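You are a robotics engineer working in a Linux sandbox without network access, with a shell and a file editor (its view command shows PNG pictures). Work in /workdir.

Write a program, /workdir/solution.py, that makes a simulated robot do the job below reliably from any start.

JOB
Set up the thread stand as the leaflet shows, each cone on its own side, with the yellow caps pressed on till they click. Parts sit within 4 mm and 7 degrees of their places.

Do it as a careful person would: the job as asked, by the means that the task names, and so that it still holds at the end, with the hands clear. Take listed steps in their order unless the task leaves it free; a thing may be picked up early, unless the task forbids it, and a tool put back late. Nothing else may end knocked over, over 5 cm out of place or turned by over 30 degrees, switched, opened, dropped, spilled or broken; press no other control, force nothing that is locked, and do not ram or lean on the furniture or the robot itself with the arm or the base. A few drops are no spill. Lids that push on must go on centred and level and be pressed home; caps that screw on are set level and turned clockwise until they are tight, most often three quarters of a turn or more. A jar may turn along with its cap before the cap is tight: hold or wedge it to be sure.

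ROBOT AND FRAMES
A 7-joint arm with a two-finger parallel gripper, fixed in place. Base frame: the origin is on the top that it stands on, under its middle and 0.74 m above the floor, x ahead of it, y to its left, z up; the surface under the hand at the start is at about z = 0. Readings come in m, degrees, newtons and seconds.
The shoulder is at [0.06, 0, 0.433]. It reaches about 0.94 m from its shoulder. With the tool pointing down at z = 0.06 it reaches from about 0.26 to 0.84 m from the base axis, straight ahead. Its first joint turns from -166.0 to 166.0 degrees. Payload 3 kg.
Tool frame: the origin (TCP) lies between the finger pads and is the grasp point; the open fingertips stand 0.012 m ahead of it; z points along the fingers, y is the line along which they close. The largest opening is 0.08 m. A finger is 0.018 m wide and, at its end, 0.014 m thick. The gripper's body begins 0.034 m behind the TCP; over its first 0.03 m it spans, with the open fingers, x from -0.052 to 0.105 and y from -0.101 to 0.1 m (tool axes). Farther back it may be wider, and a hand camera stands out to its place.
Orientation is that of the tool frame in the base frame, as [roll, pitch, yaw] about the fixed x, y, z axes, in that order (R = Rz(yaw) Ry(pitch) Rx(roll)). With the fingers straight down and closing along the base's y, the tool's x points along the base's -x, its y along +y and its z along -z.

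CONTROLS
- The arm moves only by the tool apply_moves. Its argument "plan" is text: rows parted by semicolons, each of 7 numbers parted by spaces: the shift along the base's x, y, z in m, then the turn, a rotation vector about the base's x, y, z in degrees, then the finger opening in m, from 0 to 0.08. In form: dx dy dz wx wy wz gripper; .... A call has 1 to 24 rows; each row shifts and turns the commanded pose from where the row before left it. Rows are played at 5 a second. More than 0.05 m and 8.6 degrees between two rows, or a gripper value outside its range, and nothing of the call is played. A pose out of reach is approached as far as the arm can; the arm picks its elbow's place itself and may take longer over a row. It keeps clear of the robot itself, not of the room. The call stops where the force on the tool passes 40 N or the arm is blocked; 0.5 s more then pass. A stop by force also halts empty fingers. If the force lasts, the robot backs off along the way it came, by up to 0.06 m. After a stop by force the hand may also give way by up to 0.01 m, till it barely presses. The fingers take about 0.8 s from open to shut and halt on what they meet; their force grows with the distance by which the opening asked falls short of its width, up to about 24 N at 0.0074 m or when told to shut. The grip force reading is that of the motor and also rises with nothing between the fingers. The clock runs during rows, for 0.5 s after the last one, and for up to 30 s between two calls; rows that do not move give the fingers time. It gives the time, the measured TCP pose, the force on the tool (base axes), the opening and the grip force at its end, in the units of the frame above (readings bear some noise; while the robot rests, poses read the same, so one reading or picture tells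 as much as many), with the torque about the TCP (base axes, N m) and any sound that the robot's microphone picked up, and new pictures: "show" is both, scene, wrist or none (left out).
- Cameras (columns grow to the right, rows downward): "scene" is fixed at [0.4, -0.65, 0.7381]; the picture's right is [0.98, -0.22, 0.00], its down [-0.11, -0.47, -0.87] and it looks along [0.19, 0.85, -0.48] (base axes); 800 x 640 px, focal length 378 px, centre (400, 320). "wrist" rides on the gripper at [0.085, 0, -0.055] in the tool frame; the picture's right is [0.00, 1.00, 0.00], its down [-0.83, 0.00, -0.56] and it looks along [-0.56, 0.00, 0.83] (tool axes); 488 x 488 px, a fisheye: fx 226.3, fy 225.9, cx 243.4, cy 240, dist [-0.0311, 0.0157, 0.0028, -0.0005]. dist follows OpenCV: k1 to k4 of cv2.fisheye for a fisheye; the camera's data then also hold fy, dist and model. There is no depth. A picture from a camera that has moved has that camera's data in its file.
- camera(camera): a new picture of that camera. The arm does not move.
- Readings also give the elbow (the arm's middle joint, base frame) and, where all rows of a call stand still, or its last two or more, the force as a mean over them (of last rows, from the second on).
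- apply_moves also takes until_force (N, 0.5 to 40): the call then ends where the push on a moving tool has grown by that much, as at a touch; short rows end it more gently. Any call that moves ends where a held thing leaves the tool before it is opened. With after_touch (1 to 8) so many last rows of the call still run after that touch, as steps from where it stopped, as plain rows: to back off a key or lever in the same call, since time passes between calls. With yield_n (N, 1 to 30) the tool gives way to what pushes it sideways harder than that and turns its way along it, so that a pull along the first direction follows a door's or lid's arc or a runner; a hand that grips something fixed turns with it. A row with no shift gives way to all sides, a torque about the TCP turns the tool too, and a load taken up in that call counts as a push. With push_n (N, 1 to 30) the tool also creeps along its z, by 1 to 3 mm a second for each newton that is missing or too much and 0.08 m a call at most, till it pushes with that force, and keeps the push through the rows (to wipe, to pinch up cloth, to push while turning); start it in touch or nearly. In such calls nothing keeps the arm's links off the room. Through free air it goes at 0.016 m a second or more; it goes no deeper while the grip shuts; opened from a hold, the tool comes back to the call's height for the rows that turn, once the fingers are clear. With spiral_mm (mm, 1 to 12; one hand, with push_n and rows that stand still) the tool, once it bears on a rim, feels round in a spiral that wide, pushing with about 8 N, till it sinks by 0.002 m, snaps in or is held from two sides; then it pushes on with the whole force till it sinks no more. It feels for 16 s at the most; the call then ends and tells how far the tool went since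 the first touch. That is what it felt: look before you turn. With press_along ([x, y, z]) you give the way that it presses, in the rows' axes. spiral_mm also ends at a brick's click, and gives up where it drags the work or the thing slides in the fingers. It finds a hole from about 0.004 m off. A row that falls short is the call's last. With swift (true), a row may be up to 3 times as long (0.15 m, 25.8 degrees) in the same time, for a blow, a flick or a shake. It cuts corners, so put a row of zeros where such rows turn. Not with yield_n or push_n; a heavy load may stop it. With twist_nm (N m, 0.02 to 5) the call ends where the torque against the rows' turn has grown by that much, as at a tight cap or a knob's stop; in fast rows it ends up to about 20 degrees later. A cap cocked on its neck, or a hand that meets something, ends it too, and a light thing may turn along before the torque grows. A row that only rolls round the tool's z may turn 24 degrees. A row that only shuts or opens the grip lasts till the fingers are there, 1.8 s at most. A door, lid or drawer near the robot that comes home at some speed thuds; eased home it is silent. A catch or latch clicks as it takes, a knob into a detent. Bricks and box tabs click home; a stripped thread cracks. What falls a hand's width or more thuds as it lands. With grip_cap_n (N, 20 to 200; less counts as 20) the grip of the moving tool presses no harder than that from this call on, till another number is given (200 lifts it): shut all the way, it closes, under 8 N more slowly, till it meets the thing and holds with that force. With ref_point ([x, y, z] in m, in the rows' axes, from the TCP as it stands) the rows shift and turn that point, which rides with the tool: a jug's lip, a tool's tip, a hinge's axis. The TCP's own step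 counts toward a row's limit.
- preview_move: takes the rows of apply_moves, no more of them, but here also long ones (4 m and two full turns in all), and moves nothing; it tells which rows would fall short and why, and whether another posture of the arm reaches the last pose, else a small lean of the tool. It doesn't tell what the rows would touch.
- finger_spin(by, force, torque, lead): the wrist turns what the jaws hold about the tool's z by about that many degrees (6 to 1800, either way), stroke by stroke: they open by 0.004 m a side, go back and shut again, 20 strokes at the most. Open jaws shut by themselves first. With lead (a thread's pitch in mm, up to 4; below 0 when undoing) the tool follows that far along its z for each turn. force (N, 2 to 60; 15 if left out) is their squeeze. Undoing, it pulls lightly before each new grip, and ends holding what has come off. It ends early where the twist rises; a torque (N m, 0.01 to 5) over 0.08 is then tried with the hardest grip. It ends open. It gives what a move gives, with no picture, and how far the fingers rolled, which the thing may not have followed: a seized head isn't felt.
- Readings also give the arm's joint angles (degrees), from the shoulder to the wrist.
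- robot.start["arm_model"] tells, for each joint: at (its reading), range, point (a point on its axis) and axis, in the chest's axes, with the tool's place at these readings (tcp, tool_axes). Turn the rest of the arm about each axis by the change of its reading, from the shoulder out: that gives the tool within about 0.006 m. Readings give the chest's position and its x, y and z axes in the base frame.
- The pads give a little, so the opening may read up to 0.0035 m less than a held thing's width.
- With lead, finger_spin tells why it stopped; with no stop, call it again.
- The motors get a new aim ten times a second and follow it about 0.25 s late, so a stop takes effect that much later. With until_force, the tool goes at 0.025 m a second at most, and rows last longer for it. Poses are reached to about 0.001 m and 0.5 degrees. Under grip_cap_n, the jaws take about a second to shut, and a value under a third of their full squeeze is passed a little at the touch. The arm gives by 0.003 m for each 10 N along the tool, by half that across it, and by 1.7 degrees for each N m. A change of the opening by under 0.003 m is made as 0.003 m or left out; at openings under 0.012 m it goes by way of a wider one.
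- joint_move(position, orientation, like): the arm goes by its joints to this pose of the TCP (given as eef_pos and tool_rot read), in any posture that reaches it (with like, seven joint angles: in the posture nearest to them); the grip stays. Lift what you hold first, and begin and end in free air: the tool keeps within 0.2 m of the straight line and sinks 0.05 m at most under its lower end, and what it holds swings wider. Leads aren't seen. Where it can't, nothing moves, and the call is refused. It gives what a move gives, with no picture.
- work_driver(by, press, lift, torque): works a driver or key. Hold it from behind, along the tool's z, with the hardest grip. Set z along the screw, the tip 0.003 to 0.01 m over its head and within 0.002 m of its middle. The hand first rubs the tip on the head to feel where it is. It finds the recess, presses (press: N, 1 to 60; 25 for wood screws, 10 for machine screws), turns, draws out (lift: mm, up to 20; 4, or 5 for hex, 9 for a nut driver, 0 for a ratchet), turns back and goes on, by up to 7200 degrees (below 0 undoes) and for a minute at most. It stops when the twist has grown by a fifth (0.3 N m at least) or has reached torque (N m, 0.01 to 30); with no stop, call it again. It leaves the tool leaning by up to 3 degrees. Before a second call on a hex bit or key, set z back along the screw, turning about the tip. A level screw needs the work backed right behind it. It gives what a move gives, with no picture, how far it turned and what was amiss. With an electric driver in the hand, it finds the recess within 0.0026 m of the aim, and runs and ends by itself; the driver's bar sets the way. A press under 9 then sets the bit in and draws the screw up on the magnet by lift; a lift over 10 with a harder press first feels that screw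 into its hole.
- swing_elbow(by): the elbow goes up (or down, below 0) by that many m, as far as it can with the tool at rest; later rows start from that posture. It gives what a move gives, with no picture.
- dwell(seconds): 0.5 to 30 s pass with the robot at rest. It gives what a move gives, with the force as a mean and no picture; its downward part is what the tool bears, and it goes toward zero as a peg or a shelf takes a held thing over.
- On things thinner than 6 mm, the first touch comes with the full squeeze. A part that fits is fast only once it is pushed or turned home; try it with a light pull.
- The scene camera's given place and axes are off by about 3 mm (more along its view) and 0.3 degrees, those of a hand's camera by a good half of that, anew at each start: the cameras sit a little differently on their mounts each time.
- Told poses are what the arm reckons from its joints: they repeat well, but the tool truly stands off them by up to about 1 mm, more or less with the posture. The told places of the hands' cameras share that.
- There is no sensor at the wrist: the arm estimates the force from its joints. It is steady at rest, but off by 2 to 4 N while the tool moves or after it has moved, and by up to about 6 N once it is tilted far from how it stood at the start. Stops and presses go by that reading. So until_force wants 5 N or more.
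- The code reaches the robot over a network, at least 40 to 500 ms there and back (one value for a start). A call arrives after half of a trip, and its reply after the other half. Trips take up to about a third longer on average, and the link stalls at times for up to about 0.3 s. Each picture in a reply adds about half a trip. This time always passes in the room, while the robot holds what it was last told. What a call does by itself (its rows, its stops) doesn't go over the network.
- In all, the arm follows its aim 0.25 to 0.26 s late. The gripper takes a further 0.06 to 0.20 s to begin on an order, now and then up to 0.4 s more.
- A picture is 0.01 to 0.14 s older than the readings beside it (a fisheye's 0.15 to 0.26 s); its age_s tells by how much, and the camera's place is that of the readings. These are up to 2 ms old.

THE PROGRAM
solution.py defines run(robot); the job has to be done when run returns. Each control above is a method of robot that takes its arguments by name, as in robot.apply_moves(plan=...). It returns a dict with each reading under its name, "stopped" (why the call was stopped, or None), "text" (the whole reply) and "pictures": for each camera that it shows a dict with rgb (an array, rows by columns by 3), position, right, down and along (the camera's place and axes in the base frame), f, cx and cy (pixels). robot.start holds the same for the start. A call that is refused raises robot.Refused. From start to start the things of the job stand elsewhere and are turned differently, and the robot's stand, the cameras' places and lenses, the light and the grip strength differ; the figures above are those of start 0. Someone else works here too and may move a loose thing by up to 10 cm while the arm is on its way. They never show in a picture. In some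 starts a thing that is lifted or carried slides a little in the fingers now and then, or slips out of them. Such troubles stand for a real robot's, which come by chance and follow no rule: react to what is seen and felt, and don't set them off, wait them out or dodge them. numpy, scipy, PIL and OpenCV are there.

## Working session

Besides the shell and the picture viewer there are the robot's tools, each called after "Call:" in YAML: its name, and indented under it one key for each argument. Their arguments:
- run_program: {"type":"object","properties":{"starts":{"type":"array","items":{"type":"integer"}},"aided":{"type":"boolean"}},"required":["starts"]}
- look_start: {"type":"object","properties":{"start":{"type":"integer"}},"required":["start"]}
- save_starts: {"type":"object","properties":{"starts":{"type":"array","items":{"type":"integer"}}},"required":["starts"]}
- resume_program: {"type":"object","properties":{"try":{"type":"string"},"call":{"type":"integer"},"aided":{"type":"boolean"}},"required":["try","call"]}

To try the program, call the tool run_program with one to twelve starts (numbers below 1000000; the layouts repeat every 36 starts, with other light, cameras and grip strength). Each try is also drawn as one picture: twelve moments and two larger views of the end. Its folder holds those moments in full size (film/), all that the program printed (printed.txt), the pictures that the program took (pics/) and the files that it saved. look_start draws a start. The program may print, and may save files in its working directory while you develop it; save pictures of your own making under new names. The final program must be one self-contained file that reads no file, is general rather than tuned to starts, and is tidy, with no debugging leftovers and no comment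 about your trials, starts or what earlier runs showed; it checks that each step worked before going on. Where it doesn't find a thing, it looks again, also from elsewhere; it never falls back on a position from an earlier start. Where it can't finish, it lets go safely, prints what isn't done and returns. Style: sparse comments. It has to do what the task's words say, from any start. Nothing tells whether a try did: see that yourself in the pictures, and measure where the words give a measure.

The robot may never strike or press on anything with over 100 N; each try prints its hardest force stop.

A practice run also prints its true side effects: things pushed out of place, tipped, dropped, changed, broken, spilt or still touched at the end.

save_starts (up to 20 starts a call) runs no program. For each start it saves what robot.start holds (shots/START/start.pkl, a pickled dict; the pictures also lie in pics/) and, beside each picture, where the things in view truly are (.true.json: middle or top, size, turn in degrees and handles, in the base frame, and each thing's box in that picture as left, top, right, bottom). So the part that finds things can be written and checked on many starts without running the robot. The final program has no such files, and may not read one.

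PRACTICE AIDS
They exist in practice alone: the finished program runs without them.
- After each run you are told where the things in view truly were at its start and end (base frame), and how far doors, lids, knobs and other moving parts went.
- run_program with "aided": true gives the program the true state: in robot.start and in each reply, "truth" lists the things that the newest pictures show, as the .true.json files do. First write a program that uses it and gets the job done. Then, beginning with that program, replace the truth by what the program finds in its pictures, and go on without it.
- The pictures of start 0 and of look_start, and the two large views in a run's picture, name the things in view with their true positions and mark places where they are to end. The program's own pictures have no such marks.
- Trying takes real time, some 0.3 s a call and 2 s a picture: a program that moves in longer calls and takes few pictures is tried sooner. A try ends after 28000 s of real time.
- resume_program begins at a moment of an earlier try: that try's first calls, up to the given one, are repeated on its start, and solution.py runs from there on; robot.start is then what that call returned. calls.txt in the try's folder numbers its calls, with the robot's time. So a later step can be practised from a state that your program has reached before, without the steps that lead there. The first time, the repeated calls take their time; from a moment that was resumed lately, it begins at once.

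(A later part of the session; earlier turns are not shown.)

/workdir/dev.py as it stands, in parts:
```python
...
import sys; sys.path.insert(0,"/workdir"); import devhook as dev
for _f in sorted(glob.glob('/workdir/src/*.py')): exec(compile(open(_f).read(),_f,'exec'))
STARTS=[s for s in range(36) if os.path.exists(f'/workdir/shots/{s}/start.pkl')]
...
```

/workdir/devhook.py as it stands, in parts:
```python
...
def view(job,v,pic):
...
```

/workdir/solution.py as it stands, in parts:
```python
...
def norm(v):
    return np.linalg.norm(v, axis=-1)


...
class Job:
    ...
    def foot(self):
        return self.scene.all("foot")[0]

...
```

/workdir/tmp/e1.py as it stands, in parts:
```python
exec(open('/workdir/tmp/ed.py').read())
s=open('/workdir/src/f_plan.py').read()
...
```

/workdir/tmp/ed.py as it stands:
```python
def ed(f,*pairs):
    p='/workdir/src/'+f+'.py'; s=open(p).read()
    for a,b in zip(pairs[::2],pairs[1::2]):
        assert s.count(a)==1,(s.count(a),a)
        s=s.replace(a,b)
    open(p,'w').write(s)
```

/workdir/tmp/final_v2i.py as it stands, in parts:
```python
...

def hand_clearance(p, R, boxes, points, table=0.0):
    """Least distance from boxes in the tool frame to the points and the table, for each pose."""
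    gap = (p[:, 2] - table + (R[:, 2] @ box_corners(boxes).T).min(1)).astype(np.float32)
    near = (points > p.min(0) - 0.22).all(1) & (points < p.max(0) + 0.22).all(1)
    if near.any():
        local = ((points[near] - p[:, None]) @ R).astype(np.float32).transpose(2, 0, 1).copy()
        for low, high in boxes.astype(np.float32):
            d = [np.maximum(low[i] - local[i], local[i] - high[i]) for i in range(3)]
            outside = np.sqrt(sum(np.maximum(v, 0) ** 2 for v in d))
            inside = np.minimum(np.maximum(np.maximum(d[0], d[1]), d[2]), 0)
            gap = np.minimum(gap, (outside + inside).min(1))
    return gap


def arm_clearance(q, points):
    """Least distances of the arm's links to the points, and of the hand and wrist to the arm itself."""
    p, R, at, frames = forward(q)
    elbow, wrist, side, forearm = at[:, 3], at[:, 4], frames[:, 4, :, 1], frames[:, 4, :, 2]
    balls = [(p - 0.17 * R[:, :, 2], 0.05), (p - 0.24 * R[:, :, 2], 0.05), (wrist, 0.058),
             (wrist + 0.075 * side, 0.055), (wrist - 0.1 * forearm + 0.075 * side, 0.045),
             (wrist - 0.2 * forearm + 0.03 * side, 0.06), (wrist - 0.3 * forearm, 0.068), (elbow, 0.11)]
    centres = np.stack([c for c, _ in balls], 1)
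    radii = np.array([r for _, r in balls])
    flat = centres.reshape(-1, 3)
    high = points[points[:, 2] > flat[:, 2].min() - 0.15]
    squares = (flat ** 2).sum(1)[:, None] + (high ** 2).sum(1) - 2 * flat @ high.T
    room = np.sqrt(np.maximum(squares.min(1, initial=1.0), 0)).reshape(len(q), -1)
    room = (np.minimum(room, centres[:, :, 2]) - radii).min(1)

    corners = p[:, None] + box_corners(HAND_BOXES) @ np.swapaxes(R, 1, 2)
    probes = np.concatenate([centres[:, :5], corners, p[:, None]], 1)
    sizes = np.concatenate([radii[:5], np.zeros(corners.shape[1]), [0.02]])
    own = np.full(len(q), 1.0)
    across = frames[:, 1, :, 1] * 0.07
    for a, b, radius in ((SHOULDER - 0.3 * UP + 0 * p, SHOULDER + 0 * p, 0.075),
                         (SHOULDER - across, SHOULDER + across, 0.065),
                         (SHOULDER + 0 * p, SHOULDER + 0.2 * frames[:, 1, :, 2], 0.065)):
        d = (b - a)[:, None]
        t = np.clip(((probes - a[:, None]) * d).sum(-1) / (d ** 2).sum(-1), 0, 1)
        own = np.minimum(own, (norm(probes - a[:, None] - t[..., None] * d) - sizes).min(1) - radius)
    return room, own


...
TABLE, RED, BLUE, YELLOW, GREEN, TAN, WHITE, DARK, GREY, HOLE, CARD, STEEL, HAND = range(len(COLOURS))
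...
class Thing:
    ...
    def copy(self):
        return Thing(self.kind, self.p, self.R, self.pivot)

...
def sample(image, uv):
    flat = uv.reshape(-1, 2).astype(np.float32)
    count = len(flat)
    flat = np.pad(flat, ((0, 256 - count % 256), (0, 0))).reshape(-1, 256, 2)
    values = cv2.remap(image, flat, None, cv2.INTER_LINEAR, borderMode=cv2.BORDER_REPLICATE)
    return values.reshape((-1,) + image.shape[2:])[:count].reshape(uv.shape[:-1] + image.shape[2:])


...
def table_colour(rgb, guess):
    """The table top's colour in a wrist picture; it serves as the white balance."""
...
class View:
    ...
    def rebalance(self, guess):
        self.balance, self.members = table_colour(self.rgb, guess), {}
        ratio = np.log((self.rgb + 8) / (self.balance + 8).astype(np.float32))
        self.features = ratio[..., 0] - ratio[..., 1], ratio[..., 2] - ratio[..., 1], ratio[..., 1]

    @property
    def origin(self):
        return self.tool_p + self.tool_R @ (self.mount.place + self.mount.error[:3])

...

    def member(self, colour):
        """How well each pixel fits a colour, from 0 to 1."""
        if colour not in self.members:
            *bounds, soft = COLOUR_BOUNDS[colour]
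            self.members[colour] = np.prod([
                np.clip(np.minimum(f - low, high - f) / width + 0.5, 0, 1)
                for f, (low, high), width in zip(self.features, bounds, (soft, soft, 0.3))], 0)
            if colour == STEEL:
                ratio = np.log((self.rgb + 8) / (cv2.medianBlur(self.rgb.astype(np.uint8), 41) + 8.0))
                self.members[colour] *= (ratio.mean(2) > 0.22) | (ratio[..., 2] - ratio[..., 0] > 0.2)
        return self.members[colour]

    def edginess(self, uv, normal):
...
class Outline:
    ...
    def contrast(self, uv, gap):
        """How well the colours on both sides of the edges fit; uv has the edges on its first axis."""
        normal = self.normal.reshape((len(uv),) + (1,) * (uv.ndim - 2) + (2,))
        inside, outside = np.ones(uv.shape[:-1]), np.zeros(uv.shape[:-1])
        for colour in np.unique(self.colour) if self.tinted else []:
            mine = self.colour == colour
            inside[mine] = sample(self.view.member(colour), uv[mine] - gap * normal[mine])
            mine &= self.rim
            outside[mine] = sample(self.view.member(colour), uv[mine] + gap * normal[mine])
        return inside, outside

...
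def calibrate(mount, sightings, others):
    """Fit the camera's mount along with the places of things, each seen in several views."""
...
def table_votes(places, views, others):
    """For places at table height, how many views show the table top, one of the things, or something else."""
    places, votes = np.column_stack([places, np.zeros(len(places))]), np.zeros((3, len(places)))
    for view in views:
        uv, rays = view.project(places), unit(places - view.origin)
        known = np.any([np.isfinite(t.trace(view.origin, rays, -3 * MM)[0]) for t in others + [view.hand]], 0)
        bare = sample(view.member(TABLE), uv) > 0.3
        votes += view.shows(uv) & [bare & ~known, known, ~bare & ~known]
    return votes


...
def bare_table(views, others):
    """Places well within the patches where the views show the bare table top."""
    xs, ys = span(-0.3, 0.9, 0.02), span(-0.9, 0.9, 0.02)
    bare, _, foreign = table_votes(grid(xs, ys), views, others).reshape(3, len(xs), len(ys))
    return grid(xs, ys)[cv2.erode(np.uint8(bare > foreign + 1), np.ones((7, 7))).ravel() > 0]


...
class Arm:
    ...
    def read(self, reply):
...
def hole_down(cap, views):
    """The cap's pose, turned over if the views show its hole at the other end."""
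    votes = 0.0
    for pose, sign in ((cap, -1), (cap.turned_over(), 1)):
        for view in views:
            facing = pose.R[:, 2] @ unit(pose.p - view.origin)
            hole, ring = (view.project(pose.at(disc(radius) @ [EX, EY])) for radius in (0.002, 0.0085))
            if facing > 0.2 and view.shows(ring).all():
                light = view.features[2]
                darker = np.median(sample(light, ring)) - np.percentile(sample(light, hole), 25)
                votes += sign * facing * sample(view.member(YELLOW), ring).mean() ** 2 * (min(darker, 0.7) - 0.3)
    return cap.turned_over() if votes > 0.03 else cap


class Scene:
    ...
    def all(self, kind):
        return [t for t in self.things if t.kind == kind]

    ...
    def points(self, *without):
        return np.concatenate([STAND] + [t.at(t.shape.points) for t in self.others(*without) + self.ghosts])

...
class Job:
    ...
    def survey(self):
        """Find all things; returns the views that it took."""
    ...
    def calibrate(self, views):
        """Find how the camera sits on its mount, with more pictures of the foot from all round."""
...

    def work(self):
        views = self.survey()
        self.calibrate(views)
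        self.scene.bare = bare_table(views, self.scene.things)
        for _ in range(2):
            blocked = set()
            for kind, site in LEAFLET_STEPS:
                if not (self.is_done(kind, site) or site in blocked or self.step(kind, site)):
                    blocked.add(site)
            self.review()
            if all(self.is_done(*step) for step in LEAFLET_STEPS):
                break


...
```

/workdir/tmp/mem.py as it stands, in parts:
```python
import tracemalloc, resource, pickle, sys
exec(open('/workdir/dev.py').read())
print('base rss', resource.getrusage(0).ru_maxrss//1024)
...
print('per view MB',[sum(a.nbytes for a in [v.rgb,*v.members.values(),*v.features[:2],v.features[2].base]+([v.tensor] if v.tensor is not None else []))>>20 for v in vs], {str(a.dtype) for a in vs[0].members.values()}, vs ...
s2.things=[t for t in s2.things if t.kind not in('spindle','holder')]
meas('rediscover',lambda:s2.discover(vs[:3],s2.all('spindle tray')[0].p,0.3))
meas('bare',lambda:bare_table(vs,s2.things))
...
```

```bash
cd /workdir && grep -n "member\|features" src/*.py && cat tmp/ed.py && cat > tmp/e_mem.py <<'E'
exec(open('/workdir/tmp/ed.py').read())
ed('c_vision','''        self.balance, self.members = table_colour(self.rgb, guess), {}
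        ratio = np.log((self.rgb + 8) / (self.balance + 8).astype(np.float32))
        self.features = ratio[..., 0] - ratio[..., 1], ratio[..., 2] - ratio[..., 1], ratio[..., 1]
''','''        self.balance, self.members = table_colour(self.rgb, guess), {}

    @property
    def features(self):
        ratio = np.log((self.rgb + 8) / (self.balance + 8).astype(np.float32))
        return ratio[..., 0] - ratio[..., 1], ratio[..., 2] - ratio[..., 1], ratio[..., 1]
''')
ed('c_vision','''    def member(self, colour):
        """How well each pixel fits a colour, from 0 to 1."""
''','''    def member(self, colour, uv=None):
        """How well each pixel, or each of the places uv, fits a colour, from 0 to 1."""
''')
ed('c_vision','''            self.members[colour] = np.prod([
''','''            likeness = np.prod([
''')
ed('c_vision','''                self.members[colour] *= (ratio.mean(2) > 0.22) | (ratio[..., 2] - ratio[..., 0] > 0.2)
        return self.members[colour]
''','''                likeness *= (ratio.mean(2) > 0.22) | (ratio[..., 2] - ratio[..., 0] > 0.2)
            self.members[colour] = np.uint8(255 * likeness + 0.5)
        return (self.members[colour] if uv is None else sample(self.members[colour], uv)) / np.float32(255)
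''')
ed('c_vision','sample(self.view.member(colour), uv[mine] - gap * normal[mine])','self.view.member(colour, uv[mine] - gap * normal[mine])')
ed('c_vision','sample(self.view.member(colour), uv[mine] + gap * normal[mine])','self.view.member(colour, uv[mine] + gap * normal[mine])')
ed('c_vision','sample(view.member(TABLE), uv)','view.member(TABLE, uv)')
ed('e_scene','sample(view.member(YELLOW), ring)','view.member(YELLOW, ring)')
ed('a_arm','''    near = (points > p.min(0) - 0.22).all(1) & (points < p.max(0) + 0.22).all(1)
    if near.any():
        local = ((points[near] - p[:, None]) @ R).astype(np.float32).transpose(2, 0, 1).copy()
''','''    near = points[(points > p.min(0) - 0.22).all(1) & (points < p.max(0) + 0.22).all(1)]
    for rows in batches(len(p), 64) if len(near) else []:
        local = ((near - p[rows, None]) @ R[rows]).astype(np.float32).transpose(2, 0, 1).copy()
''')
ed('a_arm','''            gap = np.minimum(gap, (outside + inside).min(1))
''','''            gap[rows] = np.minimum(gap[rows], (outside + inside).min(1))
''')
ed('a_arm','''    squares = (flat ** 2).sum(1)[:, None] + (high ** 2).sum(1) - 2 * flat @ high.T
    room = np.sqrt(np.maximum(squares.min(1, initial=1.0), 0)).reshape(len(q), -1)
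''','''    squares = (flat ** 2).sum(1)
    for rows in batches(len(flat), 256):
        squares[rows] += ((high ** 2).sum(1) - 2 * flat[rows] @ high.T).min(1, initial=np.inf)
    room = np.sqrt(np.clip(squares, 0, 1)).reshape(len(q), -1)
''')
ed('a_arm','''def hand_clearance(''','''def batches(count, size):
    return [slice(first, first + size) for first in range(0, count, size)]


def hand_clearance(''')
ed('g_job','''    def work(self):
        views = self.survey()
        self.calibrate(views)
        self.scene.bare = bare_table(views, self.scene.things)
''','''    def prepare(self):
        views = self.survey()
        self.calibrate(views)
        self.scene.bare = bare_table(views, self.scene.things)

    def work(self):
        self.prepare()
''')
E
python3 tmp/e_mem.py && grep -n "member\|features" src/*.py
sed -i "s/^s2.things=\[t for t in s2.things if t.kind not in('spindle','holder')\]/place=[t for t in sc.things if t.kind=='spindle tray'][0].p; print([(t.kind,np.round(t.p,4).tolist()) for t in s2.things]); s2.things=[t for t in s2.things if t.kind not in('spindle','holder')]/; s/s2.all('spindle tray')\[0\].p/place/; /^print('per view MB'/d" tmp/mem.py
python3 tmp/mem.py > tmp/mem_after.txt 2>&1; cat tmp/mem_after.txt
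sed 's#/workdir/src/#/workdir/tmp/src_v2i/#' dev.py > tmp/dev_old.py; sed 's#/workdir/dev.py#/workdir/tmp/dev_old.py#' tmp/mem.py > tmp/mem_old.py; python3 tmp/mem_old.py 2>&1 | tee tmp/mem_before.txt
```

```text
src/c_vision.py:76:        self.balance, self.members = table_colour(self.rgb, guess), {}
src/c_vision.py:78:        self.features = ratio[..., 0] - ratio[..., 1], ratio[..., 2] - ratio[..., 1], ratio[..., 1]
src/c_vision.py:109:    def member(self, colour):
src/c_vision.py:111:        if colour not in self.members:
src/c_vision.py:113:            self.members[colour] = np.prod([
src/c_vision.py:115:                for f, (low, high), width in zip(self.features, bounds, (soft, soft, 0.3))], 0)
src/c_vision.py:118:                self.members[colour] *= (ratio.mean(2) > 0.22) | (ratio[..., 2] - ratio[..., 0] > 0.2)
src/c_vision.py:119:        return self.members[colour]
src/c_vision.py:181:            inside[mine] = sample(self.view.member(colour), uv[mine] - gap * normal[mine])
src/c_vision.py:183:            outside[mine] = sample(self.view.member(colour), uv[mine] + gap * normal[mine])
src/c_vision.py:345:    mask = cv2.GaussianBlur(view.member(shape.colour), (0, 0), 1.5 if shape.radius > 0.1 else 0.5) > 0.5
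src/c_vision.py:380:        bare = sample(view.member(TABLE), uv) > 0.3
src/e_scene.py:49:                light = view.features[2]
src/e_scene.py:51:                votes += sign * facing * sample(view.member(YELLOW), ring).mean() ** 2 * (min(darker, 0.7) - 0.3)
def ed(f,*pairs):
    p='/workdir/src/'+f+'.py'; s=open(p).read()
    for a,b in zip(pairs[::2],pairs[1::2]):
        assert s.count(a)==1,(s.count(a),a)
        s=s.replace(a,b)
    open(p,'w').write(s)
src/c_vision.py:76:        self.balance, self.members = table_colour(self.rgb, guess), {}
src/c_vision.py:79:    def features(self):
src/c_vision.py:112:    def member(self, colour, uv=None):
src/c_vision.py:114:        if colour not in self.members:
src/c_vision.py:118:                for f, (low, high), width in zip(self.features, bounds, (soft, soft, 0.3))], 0)
src/c_vision.py:122:            self.members[colour] = np.uint8(255 * likeness + 0.5)
src/c_vision.py:123:        return (self.members[colour] if uv is None else sample(self.members[colour], uv)) / np.float32(255)
src/c_vision.py:185:            inside[mine] = self.view.member(colour, uv[mine] - gap * normal[mine])
src/c_vision.py:187:            outside[mine] = self.view.member(colour, uv[mine] + gap * normal[mine])
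src/c_vision.py:349:    mask = cv2.GaussianBlur(view.member(shape.colour), (0, 0), 1.5 if shape.radius > 0.1 else 0.5) > 0.5
src/c_vision.py:384:        bare = view.member(TABLE, uv) > 0.3
src/e_scene.py:49:                light = view.features[2]
src/e_scene.py:51:                votes += sign * facing * view.member(YELLOW, ring).mean() ** 2 * (min(darker, 0.7) - 0.3)
base rss 83
3031 points
look_at any peak MB 14 cpu 0.26
look_at side peak MB 11 cpu 0.15
press peak MB 12 cpu 0.85
drag peak MB 13 cpu 1.31
choose peak MB 4 cpu 0.87
rest peak MB 7 cpu 0.32
discover peak MB 30 cpu 19.25
[('red cone', [0.3448, -0.0917, 0.0001]), ('blue cone', [0.4214, -0.0131, 0.0001]), ('cap', [0.3812, 0.0522, 0.0001]), ('cap', [0.2761, -0.0551, 0.0001])]
rediscover peak MB 39 cpu 5.28
bare peak MB 1 cpu 0.02
max rss 183
[[  22.328    6.561    0.     147.1     -0.      26.34   -37.672]
 [ -33.929   39.023   48.99   136.838  -64.161   31.863 -156.842]
 [  58.299   29.017  -43.151  158.83   -49.877    0.759  -36.394]
 [   9.678   23.324   -0.     163.153   -0.      -6.477   24.678]
 [  81.145   34.467  -51.278  147.807   18.481   38.02   -48.503]
 [  19.939   35.942    0.188  101.801  -20.427   67.504  -27.76 ]]
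base rss 83
3031 points
look_at any peak MB 82 cpu 0.40
look_at side peak MB 77 cpu 0.17
press peak MB 186 cpu 0.90
drag peak MB 198 cpu 1.46
choose peak MB 6 cpu 1.17
rest peak MB 23 cpu 0.32
discover peak MB 58 cpu 19.63
[('red cone', [0.3448, -0.0917, 0.0001]), ('blue cone', [0.4214, -0.0131, 0.0001]), ('cap', [0.3813, 0.0521, 0.0001]), ('cap', [0.2761, -0.0551, 0.0001])]
rediscover peak MB 41 cpu 5.24
bare peak MB 1 cpu 0.02
max rss 318
[[  22.328    6.561    0.     147.1     -0.      26.34   -37.672]
 [ -33.929   39.023   48.99   136.838  -64.161   31.863 -156.842]
 [  58.299   29.017  -43.151  158.83   -49.877    0.759  -36.394]
 [   9.678   23.324   -0.     163.153   -0.      -6.477   24.678]
 [  81.145   34.467  -51.278  147.807   18.481   38.02   -48.503]
 [  19.939   35.942    0.188  101.801  -20.427   67.504  -27.76 ]]
```

Call:
run_program:
  starts: [223,224,225,226,227,228,229,230,232,233,234,235]

```text
start 223: the program ran to its end; ended at 514 s after 292 calls; force stops 0; side effects: none; picture: runs/049_start223/film.png
truly, at the start (base frame, m): thread stand foot middle [0.272, 0.452, 0.018], turned -78.0 degrees; cone spindle middle [0.358, 0.792, 0.067], turned -94.0 degrees; cone holder middle [0.242, 0.78, 0.018], turned -94.0 degrees; red thread cone middle [0.352, 0.098, 0.044], turned -91.0 degrees; cone spindle middle [0.353, 0.722, 0.067], turned -94.0 degrees; cone holder middle [0.235, 0.68, 0.018], turned -94.0 degrees; blue thread cone middle [0.354, 0.208, 0.044], turned -91.0 degrees; guide mast middle [0.348, 0.652, 0.091], turned -94.0 degrees; thread guide middle [0.225, 0.157, 0.013], turned -91.0 degrees; spindle cap middle [0.28, 0.23, 0.013], turned -91.0 degrees; spindle cap middle [0.276, 0.08, 0.013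], turned -91.0 degrees; thread stand leaflet middle [0.556, 0.418, 0.133], turned -91.0 degrees; thread cone tray middle [0.283, 0.155, 0.007], turned -91.0 degrees
truly, at the end (base frame, m): thread stand foot middle [0.272, 0.452, 0.018], turned -78.0 degrees; cone holder middle [0.266, 0.395, 0.042], turned -127.0 degrees; red thread cone middle [0.242, 0.501, 0.078], turned -78.0 degrees; cone holder middle [0.242, 0.502, 0.042], turned -101.0 degrees; blue thread cone middle [0.266, 0.395, 0.078], turned -80.0 degrees; guide mast middle [0.311, 0.46, 0.097], turned -78.0 degrees; thread guide middle [0.283, 0.454, 0.172], turned -78.0 degrees; spindle cap middle [0.242, 0.502, 0.132], turned -158.0 degrees; spindle cap middle [0.266, 0.395, 0.132], turned -65.0 degrees; thread stand leaflet middle [0.556, 0.418, 0.133], turned -91.0 degrees; spindle tray middle [0.284, 0.727, 0.014], turned -94.0 degrees; thread cone tray middle [0.283, 0.155, 0.007], turned -91.0 degrees
The thread stand is set up.

start 224: the program ran to its end; ended at 494 s after 288 calls; force stops 0; side effects: none; picture: runs/049_start224/film.png
truly, at the start (base frame, m): thread stand foot middle [0.508, 0.158, 0.018], turned -3.0 degrees; cone spindle middle [0.188, 0.277, 0.067], turned -1.0 degrees; cone holder middle [0.205, 0.162, 0.018], turned -1.0 degrees; red thread cone middle [0.841, 0.234, 0.044], turned -13.0 degrees; cone spindle middle [0.258, 0.275, 0.067], turned -1.0 degrees; cone holder middle [0.305, 0.159, 0.018], turned -1.0 degrees; blue thread cone middle [0.734, 0.259, 0.044], turned -13.0 degrees; guide mast middle [0.328, 0.274, 0.091], turned -1.0 degrees; thread guide middle [0.758, 0.122, 0.013], turned -13.0 degrees; spindle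 cap middle [0.697, 0.19, 0.013], turned -13.0 degrees; spindle cap middle [0.843, 0.156, 0.013], turned -13.0 degrees; thread stand leaflet middle [0.481, 0.459, 0.133], turned 0.0 degrees; spindle tray middle [0.256, 0.205, 0.014], turned -1.0 degrees
truly, at the end (base frame, m): thread stand foot middle [0.508, 0.158, 0.018], turned -3.0 degrees; cone holder middle [0.562, 0.138, 0.042], turned -3.0 degrees; red thread cone middle [0.452, 0.144, 0.078], turned 105.0 degrees; cone holder middle [0.452, 0.143, 0.042], turned 56.0 degrees; blue thread cone middle [0.562, 0.138, 0.078], turned -17.0 degrees; guide mast middle [0.51, 0.197, 0.097], turned -2.0 degrees; thread guide middle [0.509, 0.169, 0.171], turned -2.0 degrees; spindle cap middle [0.452, 0.143, 0.132], turned -75.0 degrees; spindle cap middle [0.562, 0.138, 0.132], turned 15.0 degrees; thread stand leaflet middle [0.481, 0.459, 0.133], turned 0.0 degrees; thread cone tray middle [0.771, 0.178, 0.007], turned -13.0 degrees; spindle tray middle [0.256, 0.206, 0.014], turned -1.0 degrees
The thread stand is set up.

start 225: the program ran to its end; ended at 575 s after 318 calls; force stops 0; side effects: none; picture: runs/049_start225/film.png
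truly, at the start (base frame, m): thread stand foot middle [0.561, 0.165, 0.018], turned 67.0 degrees; cone spindle middle [0.236, 0.022, 0.067], turned 46.0 degrees; cone holder middle [0.333, -0.043, 0.018], turned 46.0 degrees; red thread cone middle [0.706, 0.462, 0.044], turned 42.0 degrees; cone spindle middle [0.284, 0.073, 0.067], turned 46.0 degrees; cone holder middle [0.402, 0.03, 0.018], turned 46.0 degrees; blue thread cone middle [0.624, 0.388, 0.044], turned 42.0 degrees; guide mast middle [0.333, 0.124, 0.091], turned 46.0 degrees; thread guide middle [0.751, 0.331, 0.013], turned 42.0 degrees; spindle cap middle [0.66, 0.319, 0.013], turned 42.0 degrees; spindle cap middle [0.771, 0.42, 0.013], turned 42.0 degrees; spindle tray middle [0.335, 0.025, 0.014], turned 46.0 degrees
truly, at the end (base frame, m): thread stand foot middle [0.561, 0.165, 0.018], turned 67.0 degrees; cone holder middle [0.599, 0.209, 0.042], turned 12.0 degrees; red thread cone middle [0.557, 0.107, 0.078], turned -26.0 degrees; cone holder middle [0.557, 0.107, 0.042], turned 4.0 degrees; blue thread cone middle [0.6, 0.209, 0.078], turned 35.0 degrees; guide mast middle [0.526, 0.18, 0.097], turned 68.0 degrees; thread guide middle [0.553, 0.169, 0.171], turned 68.0 degrees; spindle cap middle [0.557, 0.107, 0.132], turned 66.0 degrees; spindle cap middle [0.599, 0.209, 0.132], turned -115.0 degrees; thread cone tray middle [0.712, 0.374, 0.007], turned 42.0 degrees; thread stand leaflet middle [0.333, 0.409, 0.133], turned 45.0 degrees; spindle tray middle [0.335, 0.025, 0.014], turned 46.0 degrees
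holder, right: the holder isn't where it was
The thread stand is set up.

start 226: the program ran to its end; ended at 568 s after 310 calls; force stops 0; side effects: none; picture: runs/049_start226/film.png
truly, at the start (base frame, m): thread stand foot middle [0.457, 0.14, 0.018], turned -132.0 degrees; cone spindle middle [0.807, 0.303, 0.067], turned -141.0 degrees; cone holder middle [0.719, 0.38, 0.018], turned -141.0 degrees; red thread cone middle [0.328, -0.159, 0.044], turned -131.0 degrees; cone spindle middle [0.753, 0.259, 0.067], turned -141.0 degrees; cone holder middle [0.641, 0.317, 0.018], turned -141.0 degrees; blue thread cone middle [0.4, -0.076, 0.044], turned -131.0 degrees; guide mast middle [0.698, 0.215, 0.091], turned -141.0 degrees; thread guide middle [0.268, -0.034, 0.013], turned -131.0 degrees; spindle cap middle [0.357, -0.012, 0.013], turned -131.0 degrees; spindle cap middle [0.258, -0.125, 0.013], turned -131.0 degrees; spindle tray middle [0.709, 0.313, 0.014], turned -141.0 degrees
truly, at the end (base frame, m): thread stand foot middle [0.457, 0.14, 0.018], turned -132.0 degrees; cone holder middle [0.407, 0.11, 0.042], turned -168.0 degrees; red thread cone middle [0.481, 0.193, 0.078], turned -82.0 degrees; cone holder middle [0.481, 0.193, 0.042], turned 177.0 degrees; blue thread cone middle [0.407, 0.11, 0.078], turned -129.0 degrees; guide mast middle [0.487, 0.114, 0.097], turned -134.0 degrees; thread guide middle [0.466, 0.133, 0.172], turned -134.0 degrees; spindle cap middle [0.481, 0.193, 0.132], turned -173.0 degrees; spindle cap middle [0.407, 0.111, 0.132], turned -98.0 degrees; thread cone tray middle [0.319, -0.079, 0.007], turned -131.0 degrees; thread stand leaflet middle [0.703, -0.084, 0.133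], turned -134.0 degrees; spindle tray middle [0.709, 0.313, 0.014], turned -141.0 degrees
red cone, left: the cone tray isn't where it was
The thread stand is set up.

start 227: the program ran to its end; ended at 545 s after 310 calls; force stops 0; side effects: none; picture: runs/049_start227/film.png
truly, at the start (base frame, m): thread stand foot middle [0.537, 0.157, 0.018], turned -154.0 degrees; cone spindle middle [0.848, 0.339, 0.067], turned -133.0 degrees; cone holder middle [0.75, 0.403, 0.018], turned -133.0 degrees; red thread cone middle [0.377, -0.119, 0.044], turned -135.0 degrees; cone spindle middle [0.8, 0.288, 0.067], turned -133.0 degrees; cone holder middle [0.682, 0.33, 0.018], turned -133.0 degrees; blue thread cone middle [0.454, -0.04, 0.044], turned -135.0 degrees; guide mast middle [0.752, 0.237, 0.091], turned -133.0 degrees; thread guide middle [0.325, 0.01, 0.013], turned -135.0 degrees; spindle cap middle [0.415, 0.027, 0.013], turned -135.0 degrees; spindle cap middle [0.31, -0.08, 0.013], turned -135.0 degrees; thread cone tray middle [0.366, -0.03, 0.007], turned -135.0 degrees; thread stand leaflet middle [0.739, -0.045, 0.133], turned -135.0 degrees
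truly, at the end (base frame, m): thread stand foot middle [0.537, 0.157, 0.018], turned -154.0 degrees; cone holder middle [0.479, 0.148, 0.042], turned -138.0 degrees; red thread cone middle [0.579, 0.198, 0.078], turned -78.0 degrees; cone holder middle [0.579, 0.198, 0.042], turned -112.0 degrees; blue thread cone middle [0.48, 0.148, 0.078], turned -109.0 degrees; guide mast middle [0.554, 0.122, 0.097], turned -153.0 degrees; thread guide middle [0.541, 0.148, 0.171], turned -153.0 degrees; spindle cap middle [0.579, 0.197, 0.132], turned -33.0 degrees; spindle cap middle [0.479, 0.149, 0.132], turned -154.0 degrees; thread stand leaflet middle [0.739, -0.045, 0.133], turned -135.0 degrees; thread cone tray middle [0.366, -0.03, 0.007], turned -135.0 degrees; spindle tray middle [0.749, 0.335, 0.014], turned -133.0 degrees
holder, left: the foot isn't where it was
The thread stand is set up.

start 228: the program ran to its end; ended at 570 s after 288 calls; force stops 0; side effects: none; picture: runs/049_start228/film.png
truly, at the start (base frame, m): thread stand foot middle [0.532, 0.145, 0.018], turned 1.0 degrees; cone spindle middle [0.182, 0.279, 0.067], turned 2.0 degrees; cone holder middle [0.206, 0.165, 0.018], turned 2.0 degrees; red thread cone middle [0.825, 0.274, 0.044], turned 12.0 degrees; cone spindle middle [0.252, 0.282, 0.067], turned 2.0 degrees; cone holder middle [0.306, 0.169, 0.018], turned 2.0 degrees; blue thread cone middle [0.718, 0.252, 0.044], turned 12.0 degrees; guide mast middle [0.322, 0.285, 0.091], turned 2.0 degrees; thread guide middle [0.797, 0.138, 0.013], turned 12.0 degrees; spindle cap middle [0.713, 0.174, 0.013], turned 12.0 degrees; spindle cap middle [0.86, 0.204, 0.013], turned 12.0 degrees; thread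 stand leaflet middle [0.51, 0.455, 0.133], turned 0.0 degrees; spindle tray middle [0.255, 0.212, 0.014], turned 2.0 degrees
truly, at the end (base frame, m): thread stand foot middle [0.532, 0.145, 0.018], turned 1.0 degrees; cone holder middle [0.587, 0.129, 0.042], turned -42.0 degrees; red thread cone middle [0.478, 0.126, 0.078], turned -17.0 degrees; cone holder middle [0.478, 0.126, 0.042], turned 64.0 degrees; blue thread cone middle [0.587, 0.129, 0.078], turned 14.0 degrees; guide mast middle [0.531, 0.185, 0.097], turned 3.0 degrees; thread guide middle [0.532, 0.157, 0.172], turned 3.0 degrees; spindle cap middle [0.478, 0.125, 0.132], turned -64.0 degrees; spindle cap middle [0.587, 0.129, 0.132], turned -91.0 degrees; thread stand leaflet middle [0.51, 0.455, 0.133], turned 0.0 degrees; thread cone tray middle [0.786, 0.194, 0.007], turned 12.0 degrees; spindle tray middle [0.255, 0.212, 0.014], turned 2.0 degrees
The thread stand is set up.

start 229: the program ran to its end; ended at 506 s after 288 calls; force stops 0; side effects: none; picture: runs/049_start229/film.png
truly, at the start (base frame, m): thread stand foot middle [0.493, -0.266, 0.018], turned -161.0 degrees; cone spindle middle [0.811, -0.365, 0.067], turned 173.0 degrees; cone holder middle [0.805, -0.249, 0.018], turned 173.0 degrees; red thread cone middle [0.165, -0.345, 0.044], turned 174.0 degrees; cone spindle middle [0.742, -0.357, 0.067], turned 173.0 degrees; cone holder middle [0.705, -0.237, 0.018], turned 173.0 degrees; blue thread cone middle [0.274, -0.357, 0.044], turned 174.0 degrees; guide mast middle [0.672, -0.349, 0.091], turned 173.0 degrees; thread guide middle [0.234, -0.224, 0.013], turned 174.0 degrees; spindle cap middle [0.302, -0.285, 0.013], turned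 174.0 degrees; spindle cap middle [0.153, -0.268, 0.013], turned 174.0 degrees
truly, at the end (base frame, m): thread stand foot middle [0.493, -0.266, 0.018], turned -161.0 degrees; cone holder middle [0.435, -0.267, 0.042], turned 130.0 degrees; red thread cone middle [0.54, -0.232, 0.078], turned -123.0 degrees; cone holder middle [0.54, -0.232, 0.042], turned 162.0 degrees; blue thread cone middle [0.436, -0.266, 0.078], turned -169.0 degrees; guide mast middle [0.506, -0.304, 0.097], turned -161.0 degrees; thread guide middle [0.497, -0.278, 0.172], turned -161.0 degrees; spindle cap middle [0.539, -0.232, 0.132], turned -146.0 degrees; spindle cap middle [0.435, -0.267, 0.132], turned 120.0 degrees; thread stand leaflet middle [0.49, -0.555, 0.133], turned 180.0 degrees; spindle tray middle [0.749, -0.289, 0.014], turned 173.0 degrees; thread cone tray middle [0.227, -0.281, 0.007], turned 174.0 degrees
The thread stand is set up.

start 230: the program ran to its end; ended at 654 s after 320 calls; force stops 0; side effects: none; picture: runs/049_start230/film.png
truly, at the start (base frame, m): thread stand foot middle [0.552, 0.149, 0.018], turned -143.0 degrees; cone spindle middle [0.831, 0.315, 0.067], turned -135.0 degrees; cone holder middle [0.736, 0.382, 0.018], turned -135.0 degrees; red thread cone middle [0.402, -0.121, 0.044], turned -119.0 degrees; cone spindle middle [0.781, 0.266, 0.067], turned -135.0 degrees; cone holder middle [0.665, 0.312, 0.018], turned -135.0 degrees; blue thread cone middle [0.456, -0.025, 0.044], turned -119.0 degrees; guide mast middle [0.731, 0.216, 0.091], turned -135.0 degrees; thread guide middle [0.318, -0.01, 0.013], turned -119.0 degrees; spindle cap middle [0.401, 0.029, 0.013], turned -119.0 degrees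; spindle cap middle [0.327, -0.101, 0.013], turned -119.0 degrees; thread cone tray middle [0.368, -0.039, 0.007], turned -119.0 degrees; thread stand leaflet middle [0.749, -0.042, 0.133], turned -136.0 degrees
truly, at the end (base frame, m): thread stand foot middle [0.552, 0.149, 0.018], turned -143.0 degrees; cone holder middle [0.496, 0.13, 0.042], turned -159.0 degrees; red thread cone middle [0.584, 0.196, 0.078], turned -83.0 degrees; cone holder middle [0.585, 0.196, 0.042], turned -148.0 degrees; blue thread cone middle [0.496, 0.13, 0.078], turned -98.0 degrees; guide mast middle [0.575, 0.118, 0.097], turned -142.0 degrees; thread guide middle [0.557, 0.14, 0.171], turned -142.0 degrees; spindle cap middle [0.585, 0.196, 0.132], turned -77.0 degrees; spindle cap middle [0.496, 0.13, 0.132], turned -143.0 degrees; thread stand leaflet middle [0.749, -0.042, 0.133], turned -136.0 degrees; spindle tray middle [0.732, 0.316, 0.014], turned -135.0 degrees; thread cone tray middle [0.368, -0.039, 0.007], turned -119.0 degrees
cap, left: the cap isn't where it was
The thread stand is set up.

start 232: the program ran to its end; ended at 509 s after 298 calls; force stops 0; side effects: none; picture: runs/049_start232/film.png
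truly, at the start (base frame, m): thread stand foot middle [0.525, 0.163, 0.018], turned -141.0 degrees; cone spindle middle [0.843, 0.336, 0.067], turned -126.0 degrees; cone holder middle [0.737, 0.387, 0.018], turned -126.0 degrees; red thread cone middle [0.371, -0.145, 0.044], turned -138.0 degrees; cone spindle middle [0.802, 0.279, 0.067], turned -126.0 degrees; cone holder middle [0.679, 0.306, 0.018], turned -126.0 degrees; blue thread cone middle [0.453, -0.071, 0.044], turned -138.0 degrees; guide mast middle [0.761, 0.223, 0.091], turned -126.0 degrees; thread guide middle [0.326, -0.013, 0.013], turned -138.0 degrees; spindle cap middle [0.417, -0.002, 0.013], turned -138.0 degrees; spindle cap middle [0.306, -0.103, 0.013], turned -138.0 degrees; thread stand leaflet middle [0.739, -0.046, 0.133], turned -135.0 degrees; thread cone tray middle [0.365, -0.056, 0.007], turned -138.0 degrees
truly, at the end (base frame, m): thread stand foot middle [0.525, 0.163, 0.018], turned -141.0 degrees; cone holder middle [0.471, 0.142, 0.042], turned -146.0 degrees; red thread cone middle [0.557, 0.211, 0.078], turned -68.0 degrees; cone holder middle [0.556, 0.211, 0.042], turned -131.0 degrees; blue thread cone middle [0.472, 0.142, 0.078], turned -114.0 degrees; guide mast middle [0.55, 0.132, 0.097], turned -140.0 degrees; thread guide middle [0.533, 0.153, 0.172], turned -140.0 degrees; spindle cap middle [0.557, 0.211, 0.132], turned -114.0 degrees; spindle cap middle [0.471, 0.142, 0.132], turned -146.0 degrees; thread stand leaflet middle [0.739, -0.046, 0.133], turned -135.0 degrees; thread cone tray middle [0.365, -0.056, 0.007], turned -138.0 degrees; spindle tray middle [0.745, 0.32, 0.014], turned -126.0 degrees
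The thread stand is set up.

start 233: the program ran to its end; ended at 531 s after 284 calls; force stops 0; side effects: none; picture: runs/049_start233/film.png
truly, at the start (base frame, m): thread stand foot middle [0.469, -0.283, 0.018], turned 178.0 degrees; cone spindle middle [0.781, -0.337, 0.067], turned -180.0 degrees; cone holder middle [0.761, -0.222, 0.018], turned -180.0 degrees; red thread cone middle [0.154, -0.343, 0.044], turned 175.0 degrees; cone spindle middle [0.711, -0.338, 0.067], turned -180.0 degrees; cone holder middle [0.661, -0.223, 0.018], turned -180.0 degrees; blue thread cone middle [0.263, -0.352, 0.044], turned 175.0 degrees; guide mast middle [0.641, -0.338, 0.091], turned -180.0 degrees; thread guide middle [0.219, -0.22, 0.013], turned 175.0 degrees; spindle cap middle [0.289, -0.279, 0.013], turned 175.0 degrees; spindle cap middle [0.14, -0.267, 0.013], turned 175.0 degrees; thread cone tray middle [0.214, -0.278, 0.007], turned 175.0 degrees; thread stand leaflet middle [0.49, -0.555, 0.133], turned 180.0 degrees
truly, at the end (base frame, m): thread stand foot middle [0.455, -0.193, 0.018], turned -177.0 degrees; cone holder middle [0.399, -0.178, 0.042], turned 167.0 degrees; red thread cone middle [0.509, -0.171, 0.078], turned -136.0 degrees; cone holder middle [0.509, -0.171, 0.042], turned 132.0 degrees; blue thread cone middle [0.399, -0.178, 0.078], turned -150.0 degrees; guide mast middle [0.457, -0.233, 0.097], turned -178.0 degrees; thread guide middle [0.456, -0.205, 0.172], turned -178.0 degrees; spindle cap middle [0.509, -0.171, 0.132], turned -150.0 degrees; spindle cap middle [0.399, -0.178, 0.132], turned 162.0 degrees; spindle tray middle [0.711, -0.268, 0.014], turned -180.0 degrees; thread cone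 tray middle [0.214, -0.278, 0.007], turned 175.0 degrees; thread stand leaflet middle [0.49, -0.555, 0.133], turned 180.0 degrees
The thread stand is set up.

start 234: the program ran to its end; ended at 539 s after 293 calls; force stops 0; side effects: none; picture: runs/049_start234/film.png
truly, at the start (base frame, m): thread stand foot middle [0.504, 0.188, 0.018], turned -155.0 degrees; cone spindle middle [0.853, 0.319, 0.067], turned -151.0 degrees; cone holder middle [0.78, 0.41, 0.018], turned -151.0 degrees; red thread cone middle [0.388, -0.135, 0.044], turned -139.0 degrees; cone spindle middle [0.791, 0.285, 0.067], turned -151.0 degrees; cone holder middle [0.692, 0.362, 0.018], turned -151.0 degrees; blue thread cone middle [0.471, -0.062, 0.044], turned -139.0 degrees; guide mast middle [0.73, 0.252, 0.091], turned -151.0 degrees; thread guide middle [0.346, -0.002, 0.013], turned -139.0 degrees; spindle cap middle [0.437, 0.007, 0.013], turned -139.0 degrees; spindle cap middle [0.324, -0.091, 0.013], turned -139.0 degrees; spindle tray middle [0.758, 0.347, 0.014], turned -151.0 degrees
truly, at the end (base frame, m): thread stand foot middle [0.504, 0.188, 0.018], turned -155.0 degrees; cone holder middle [0.447, 0.182, 0.042], turned -17.0 degrees; red thread cone middle [0.547, 0.228, 0.078], turned -143.0 degrees; cone holder middle [0.547, 0.228, 0.042], turned -157.0 degrees; blue thread cone middle [0.447, 0.182, 0.078], turned -115.0 degrees; guide mast middle [0.521, 0.152, 0.097], turned -156.0 degrees; thread guide middle [0.51, 0.177, 0.172], turned -156.0 degrees; spindle cap middle [0.546, 0.228, 0.132], turned -55.0 degrees; spindle cap middle [0.447, 0.181, 0.132], turned -163.0 degrees; thread stand leaflet middle [0.739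, -0.045, 0.133], turned -135.0 degrees; thread cone tray middle [0.384, -0.046, 0.007], turned -139.0 degrees; spindle tray middle [0.758, 0.347, 0.014], turned -151.0 degrees
The thread stand is set up.

start 235: the program ran to its end; ended at 568 s after 311 calls; force stops 0; side effects: none; picture: runs/049_start235/film.png
truly, at the start (base frame, m): thread stand foot middle [0.554, 0.14, 0.018], turned -129.0 degrees; cone spindle middle [0.851, 0.315, 0.067], turned -146.0 degrees; cone holder middle [0.77, 0.4, 0.018], turned -146.0 degrees; red thread cone middle [0.365, -0.13, 0.044], turned -148.0 degrees; cone spindle middle [0.792, 0.276, 0.067], turned -146.0 degrees; cone holder middle [0.687, 0.344, 0.018], turned -146.0 degrees; blue thread cone middle [0.458, -0.072, 0.044], turned -148.0 degrees; guide mast middle [0.734, 0.238, 0.091], turned -146.0 degrees; thread guide middle [0.344, 0.007, 0.013], turned -148.0 degrees; spindle cap middle [0.435, 0.002, 0.013], turned -148.0 degrees; spindle cap middle [0.308, -0.077, 0.013], turned -148.0 degrees
truly, at the end (base frame, m): thread stand foot middle [0.554, 0.14, 0.018], turned -129.0 degrees; cone holder middle [0.505, 0.109, 0.042], turned -153.0 degrees; red thread cone middle [0.574, 0.195, 0.078], turned -98.0 degrees; cone holder middle [0.575, 0.194, 0.042], turned 173.0 degrees; blue thread cone middle [0.506, 0.11, 0.078], turned -128.0 degrees; guide mast middle [0.584, 0.116, 0.097], turned -129.0 degrees; thread guide middle [0.562, 0.134, 0.171], turned -129.0 degrees; spindle cap middle [0.574, 0.195, 0.132], turned -142.0 degrees; spindle cap middle [0.506, 0.109, 0.132], turned -127.0 degrees; thread stand leaflet middle [0.714, -0.076, 0.133], turned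 -135.0 degrees; thread cone tray middle [0.374, -0.042, 0.007], turned -148.0 degrees; spindle tray middle [0.753, 0.335, 0.014], turned -146.0 degrees
The thread stand is set up.
```

```bash
cd /workdir; pkill -f memlog 2>/dev/null; pkill -f "seq 1 400"; sort -k3 -n tmp/memlog.txt | head -2; tail -1 tmp/memlog.txt; cat > tmp/meas.py <<'E'
import numpy as np
# foot(x,y,yaw), red, blue, mast(+yaw), guide(+yaw), cap, cap
D={223:((.272,.452,-78),(.242,.501),(.266,.395),(.311,.46,-78),(.283,.454,-78),(.242,.502),(.266,.395)),
224:((.508,.158,-3),(.452,.144),(.562,.138),(.51,.197,-2),(.509,.169,-2),(.452,.143),(.562,.138)),
225:((.561,.165,67),(.557,.107),(.6,.209),(.526,.18,68),(.553,.169,68),(.557,.107),(.599,.209)),
226:((.457,.14,-132),(.481,.193),(.407,.11),(.487,.114,-134),(.466,.133,-134),(.481,.193),(.407,.111)),
227:((.537,.157,-154),(.579,.198),(.48,.148),(.554,.122,-153),(.541,.148,-153),(.579,.197),(.479,.149)),
228:((.532,.145,1),(.478,.126),(.587,.129),(.531,.185,3),(.532,.157,3),(.478,.125),(.587,.129)),
229:((.493,-.266,-161),(.54,-.232),(.436,-.266),(.506,-.304,-161),(.497,-.278,-161),(.539,-.232),(.435,-.267)),
230:((.552,.149,-143),(.584,.196),(.496,.13),(.575,.118,-142),(.557,.14,-142),(.585,.196),(.496,.13)),
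232:((.525,.163,-141),(.557,.211),(.472,.142),(.55,.132,-140),(.533,.153,-140),(.557,.211),(.471,.142)),
233:((.455,-.193,-177),(.509,-.171),(.399,-.178),(.457,-.233,-178),(.456,-.205,-178),(.509,-.171),(.399,-.178)),
234:((.504,.188,-155),(.547,.228),(.447,.182),(.521,.152,-156),(.51,.177,-156),(.546,.228),(.447,.181)),
235:((.554,.14,-129),(.574,.195),(.506,.11),(.584,.116,-129),(.562,.134,-129),(.574,.195),(.506,.109))}
W=np.array([(-55,-18),(55,-18),(0,38),(0,11),(-55,-18),(55,-18)])
for s,(f,*P) in D.items():
    a=np.radians(f[2]); R=np.array([[np.cos(a),-np.sin(a)],[np.sin(a),np.cos(a)]])
    e=[np.linalg.norm((np.array(p[:2])-f[:2])@R*1000-w) for p,w in zip(P,W)]
    print(s,np.round(e,1),'yaw',P[2][2]-f[2],P[3][2]-f[2])
E
python3 tmp/meas.py; ls runs/049_start233/film; cmp solution.py runs/049_start233/solution.py && echo same
```

```text
00:49:52 MemAvailable: 1798408 kB oom_kill 1
00:50:07 MemAvailable: 1801364 kB oom_kill 1
01:03:18 MemAvailable: 3700024 kB oom_kill 1
223 [1.4 0.6 1.8 0.4 1.  0.6] yaw 0 0
224 [1.1 0.9 1.1 0.4 0.2 0.9] yaw 1 1
225 [1.  1.  0.2 2.1 1.  0.4] yaw 1 1
226 [0.6 1.2 1.9 0.9 0.6 0.2] yaw -2 -2
227 [0.8 1.1 0.9 1.2 0.5 0.7] yaw 1 1
228 [0.7 1.1 2.  1.  1.2 1.1] yaw 2 2
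229 [1.3 1.2 2.2 1.7 0.9 0.2] yaw 0 0
230 [1.2 1.3 0.7 1.6 0.5 1.3] yaw 1 1
232 [0.8 1.1 1.8 1.8 0.8 0.4] yaw 1 1
233 [1.1 0.2 2.1 1.1 1.1 0.2] yaw -1 -1
234 [0.9 1.  1.8 1.7 0.5 0.5] yaw -1 -1
235 [1.1 1.5 0.5 1.1 1.1 0.7] yaw 0 0
00_0s.png
01_37s.png
02_63s.png
03_89s.png
04_115s.png
05_142s.png
06_182s.png
07_227s.png
08_283s.png
09_355s.png
10_441s.png
11_531s.png
same
```

View /workdir/runs/049_start233/film.png

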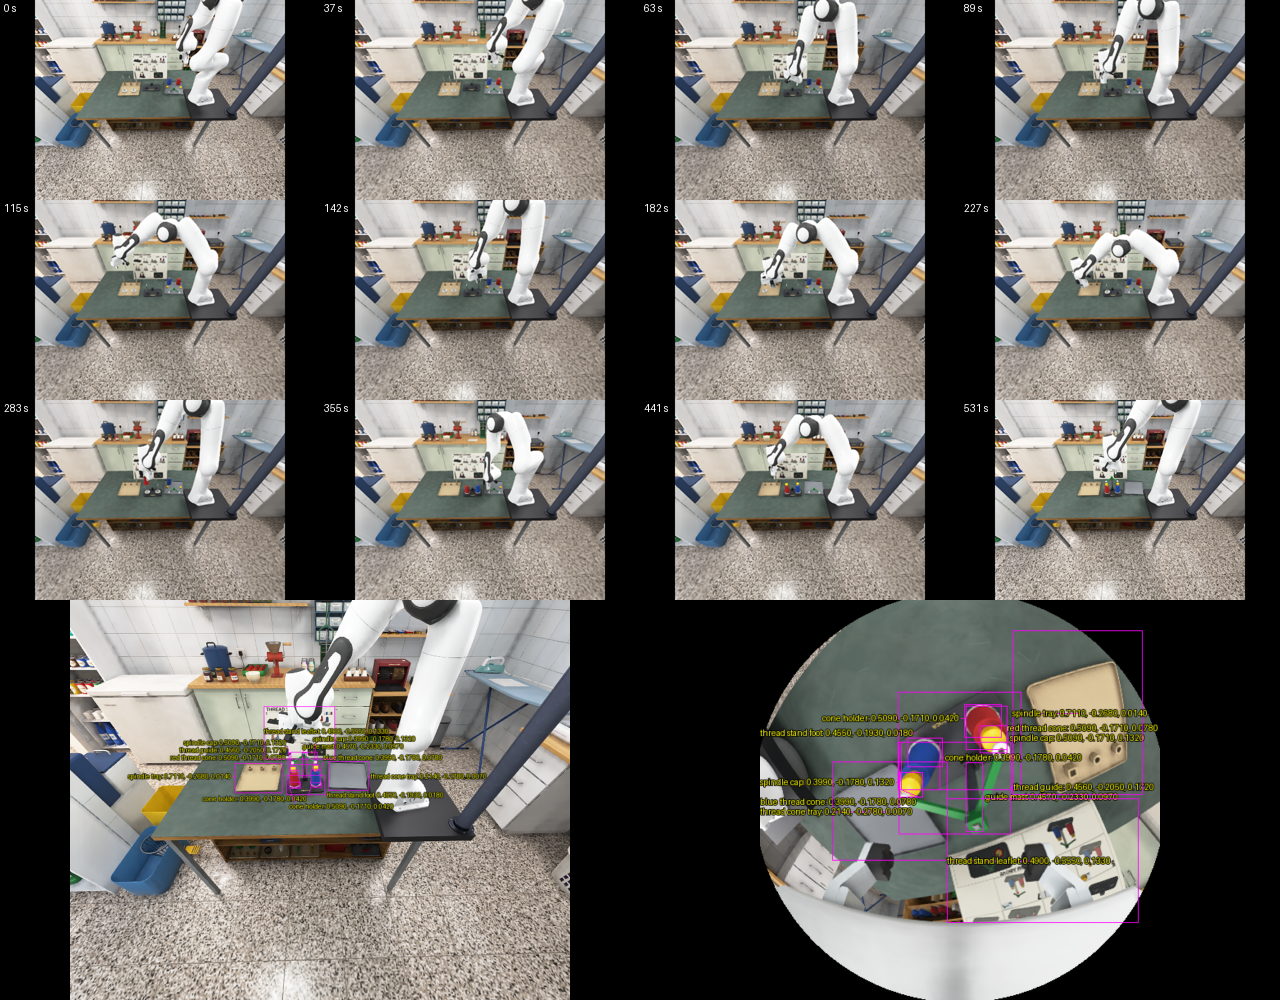

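```bash
cd /workdir; cmp solution.py tmp/final_v2j.py && echo final
```

```text
final
```

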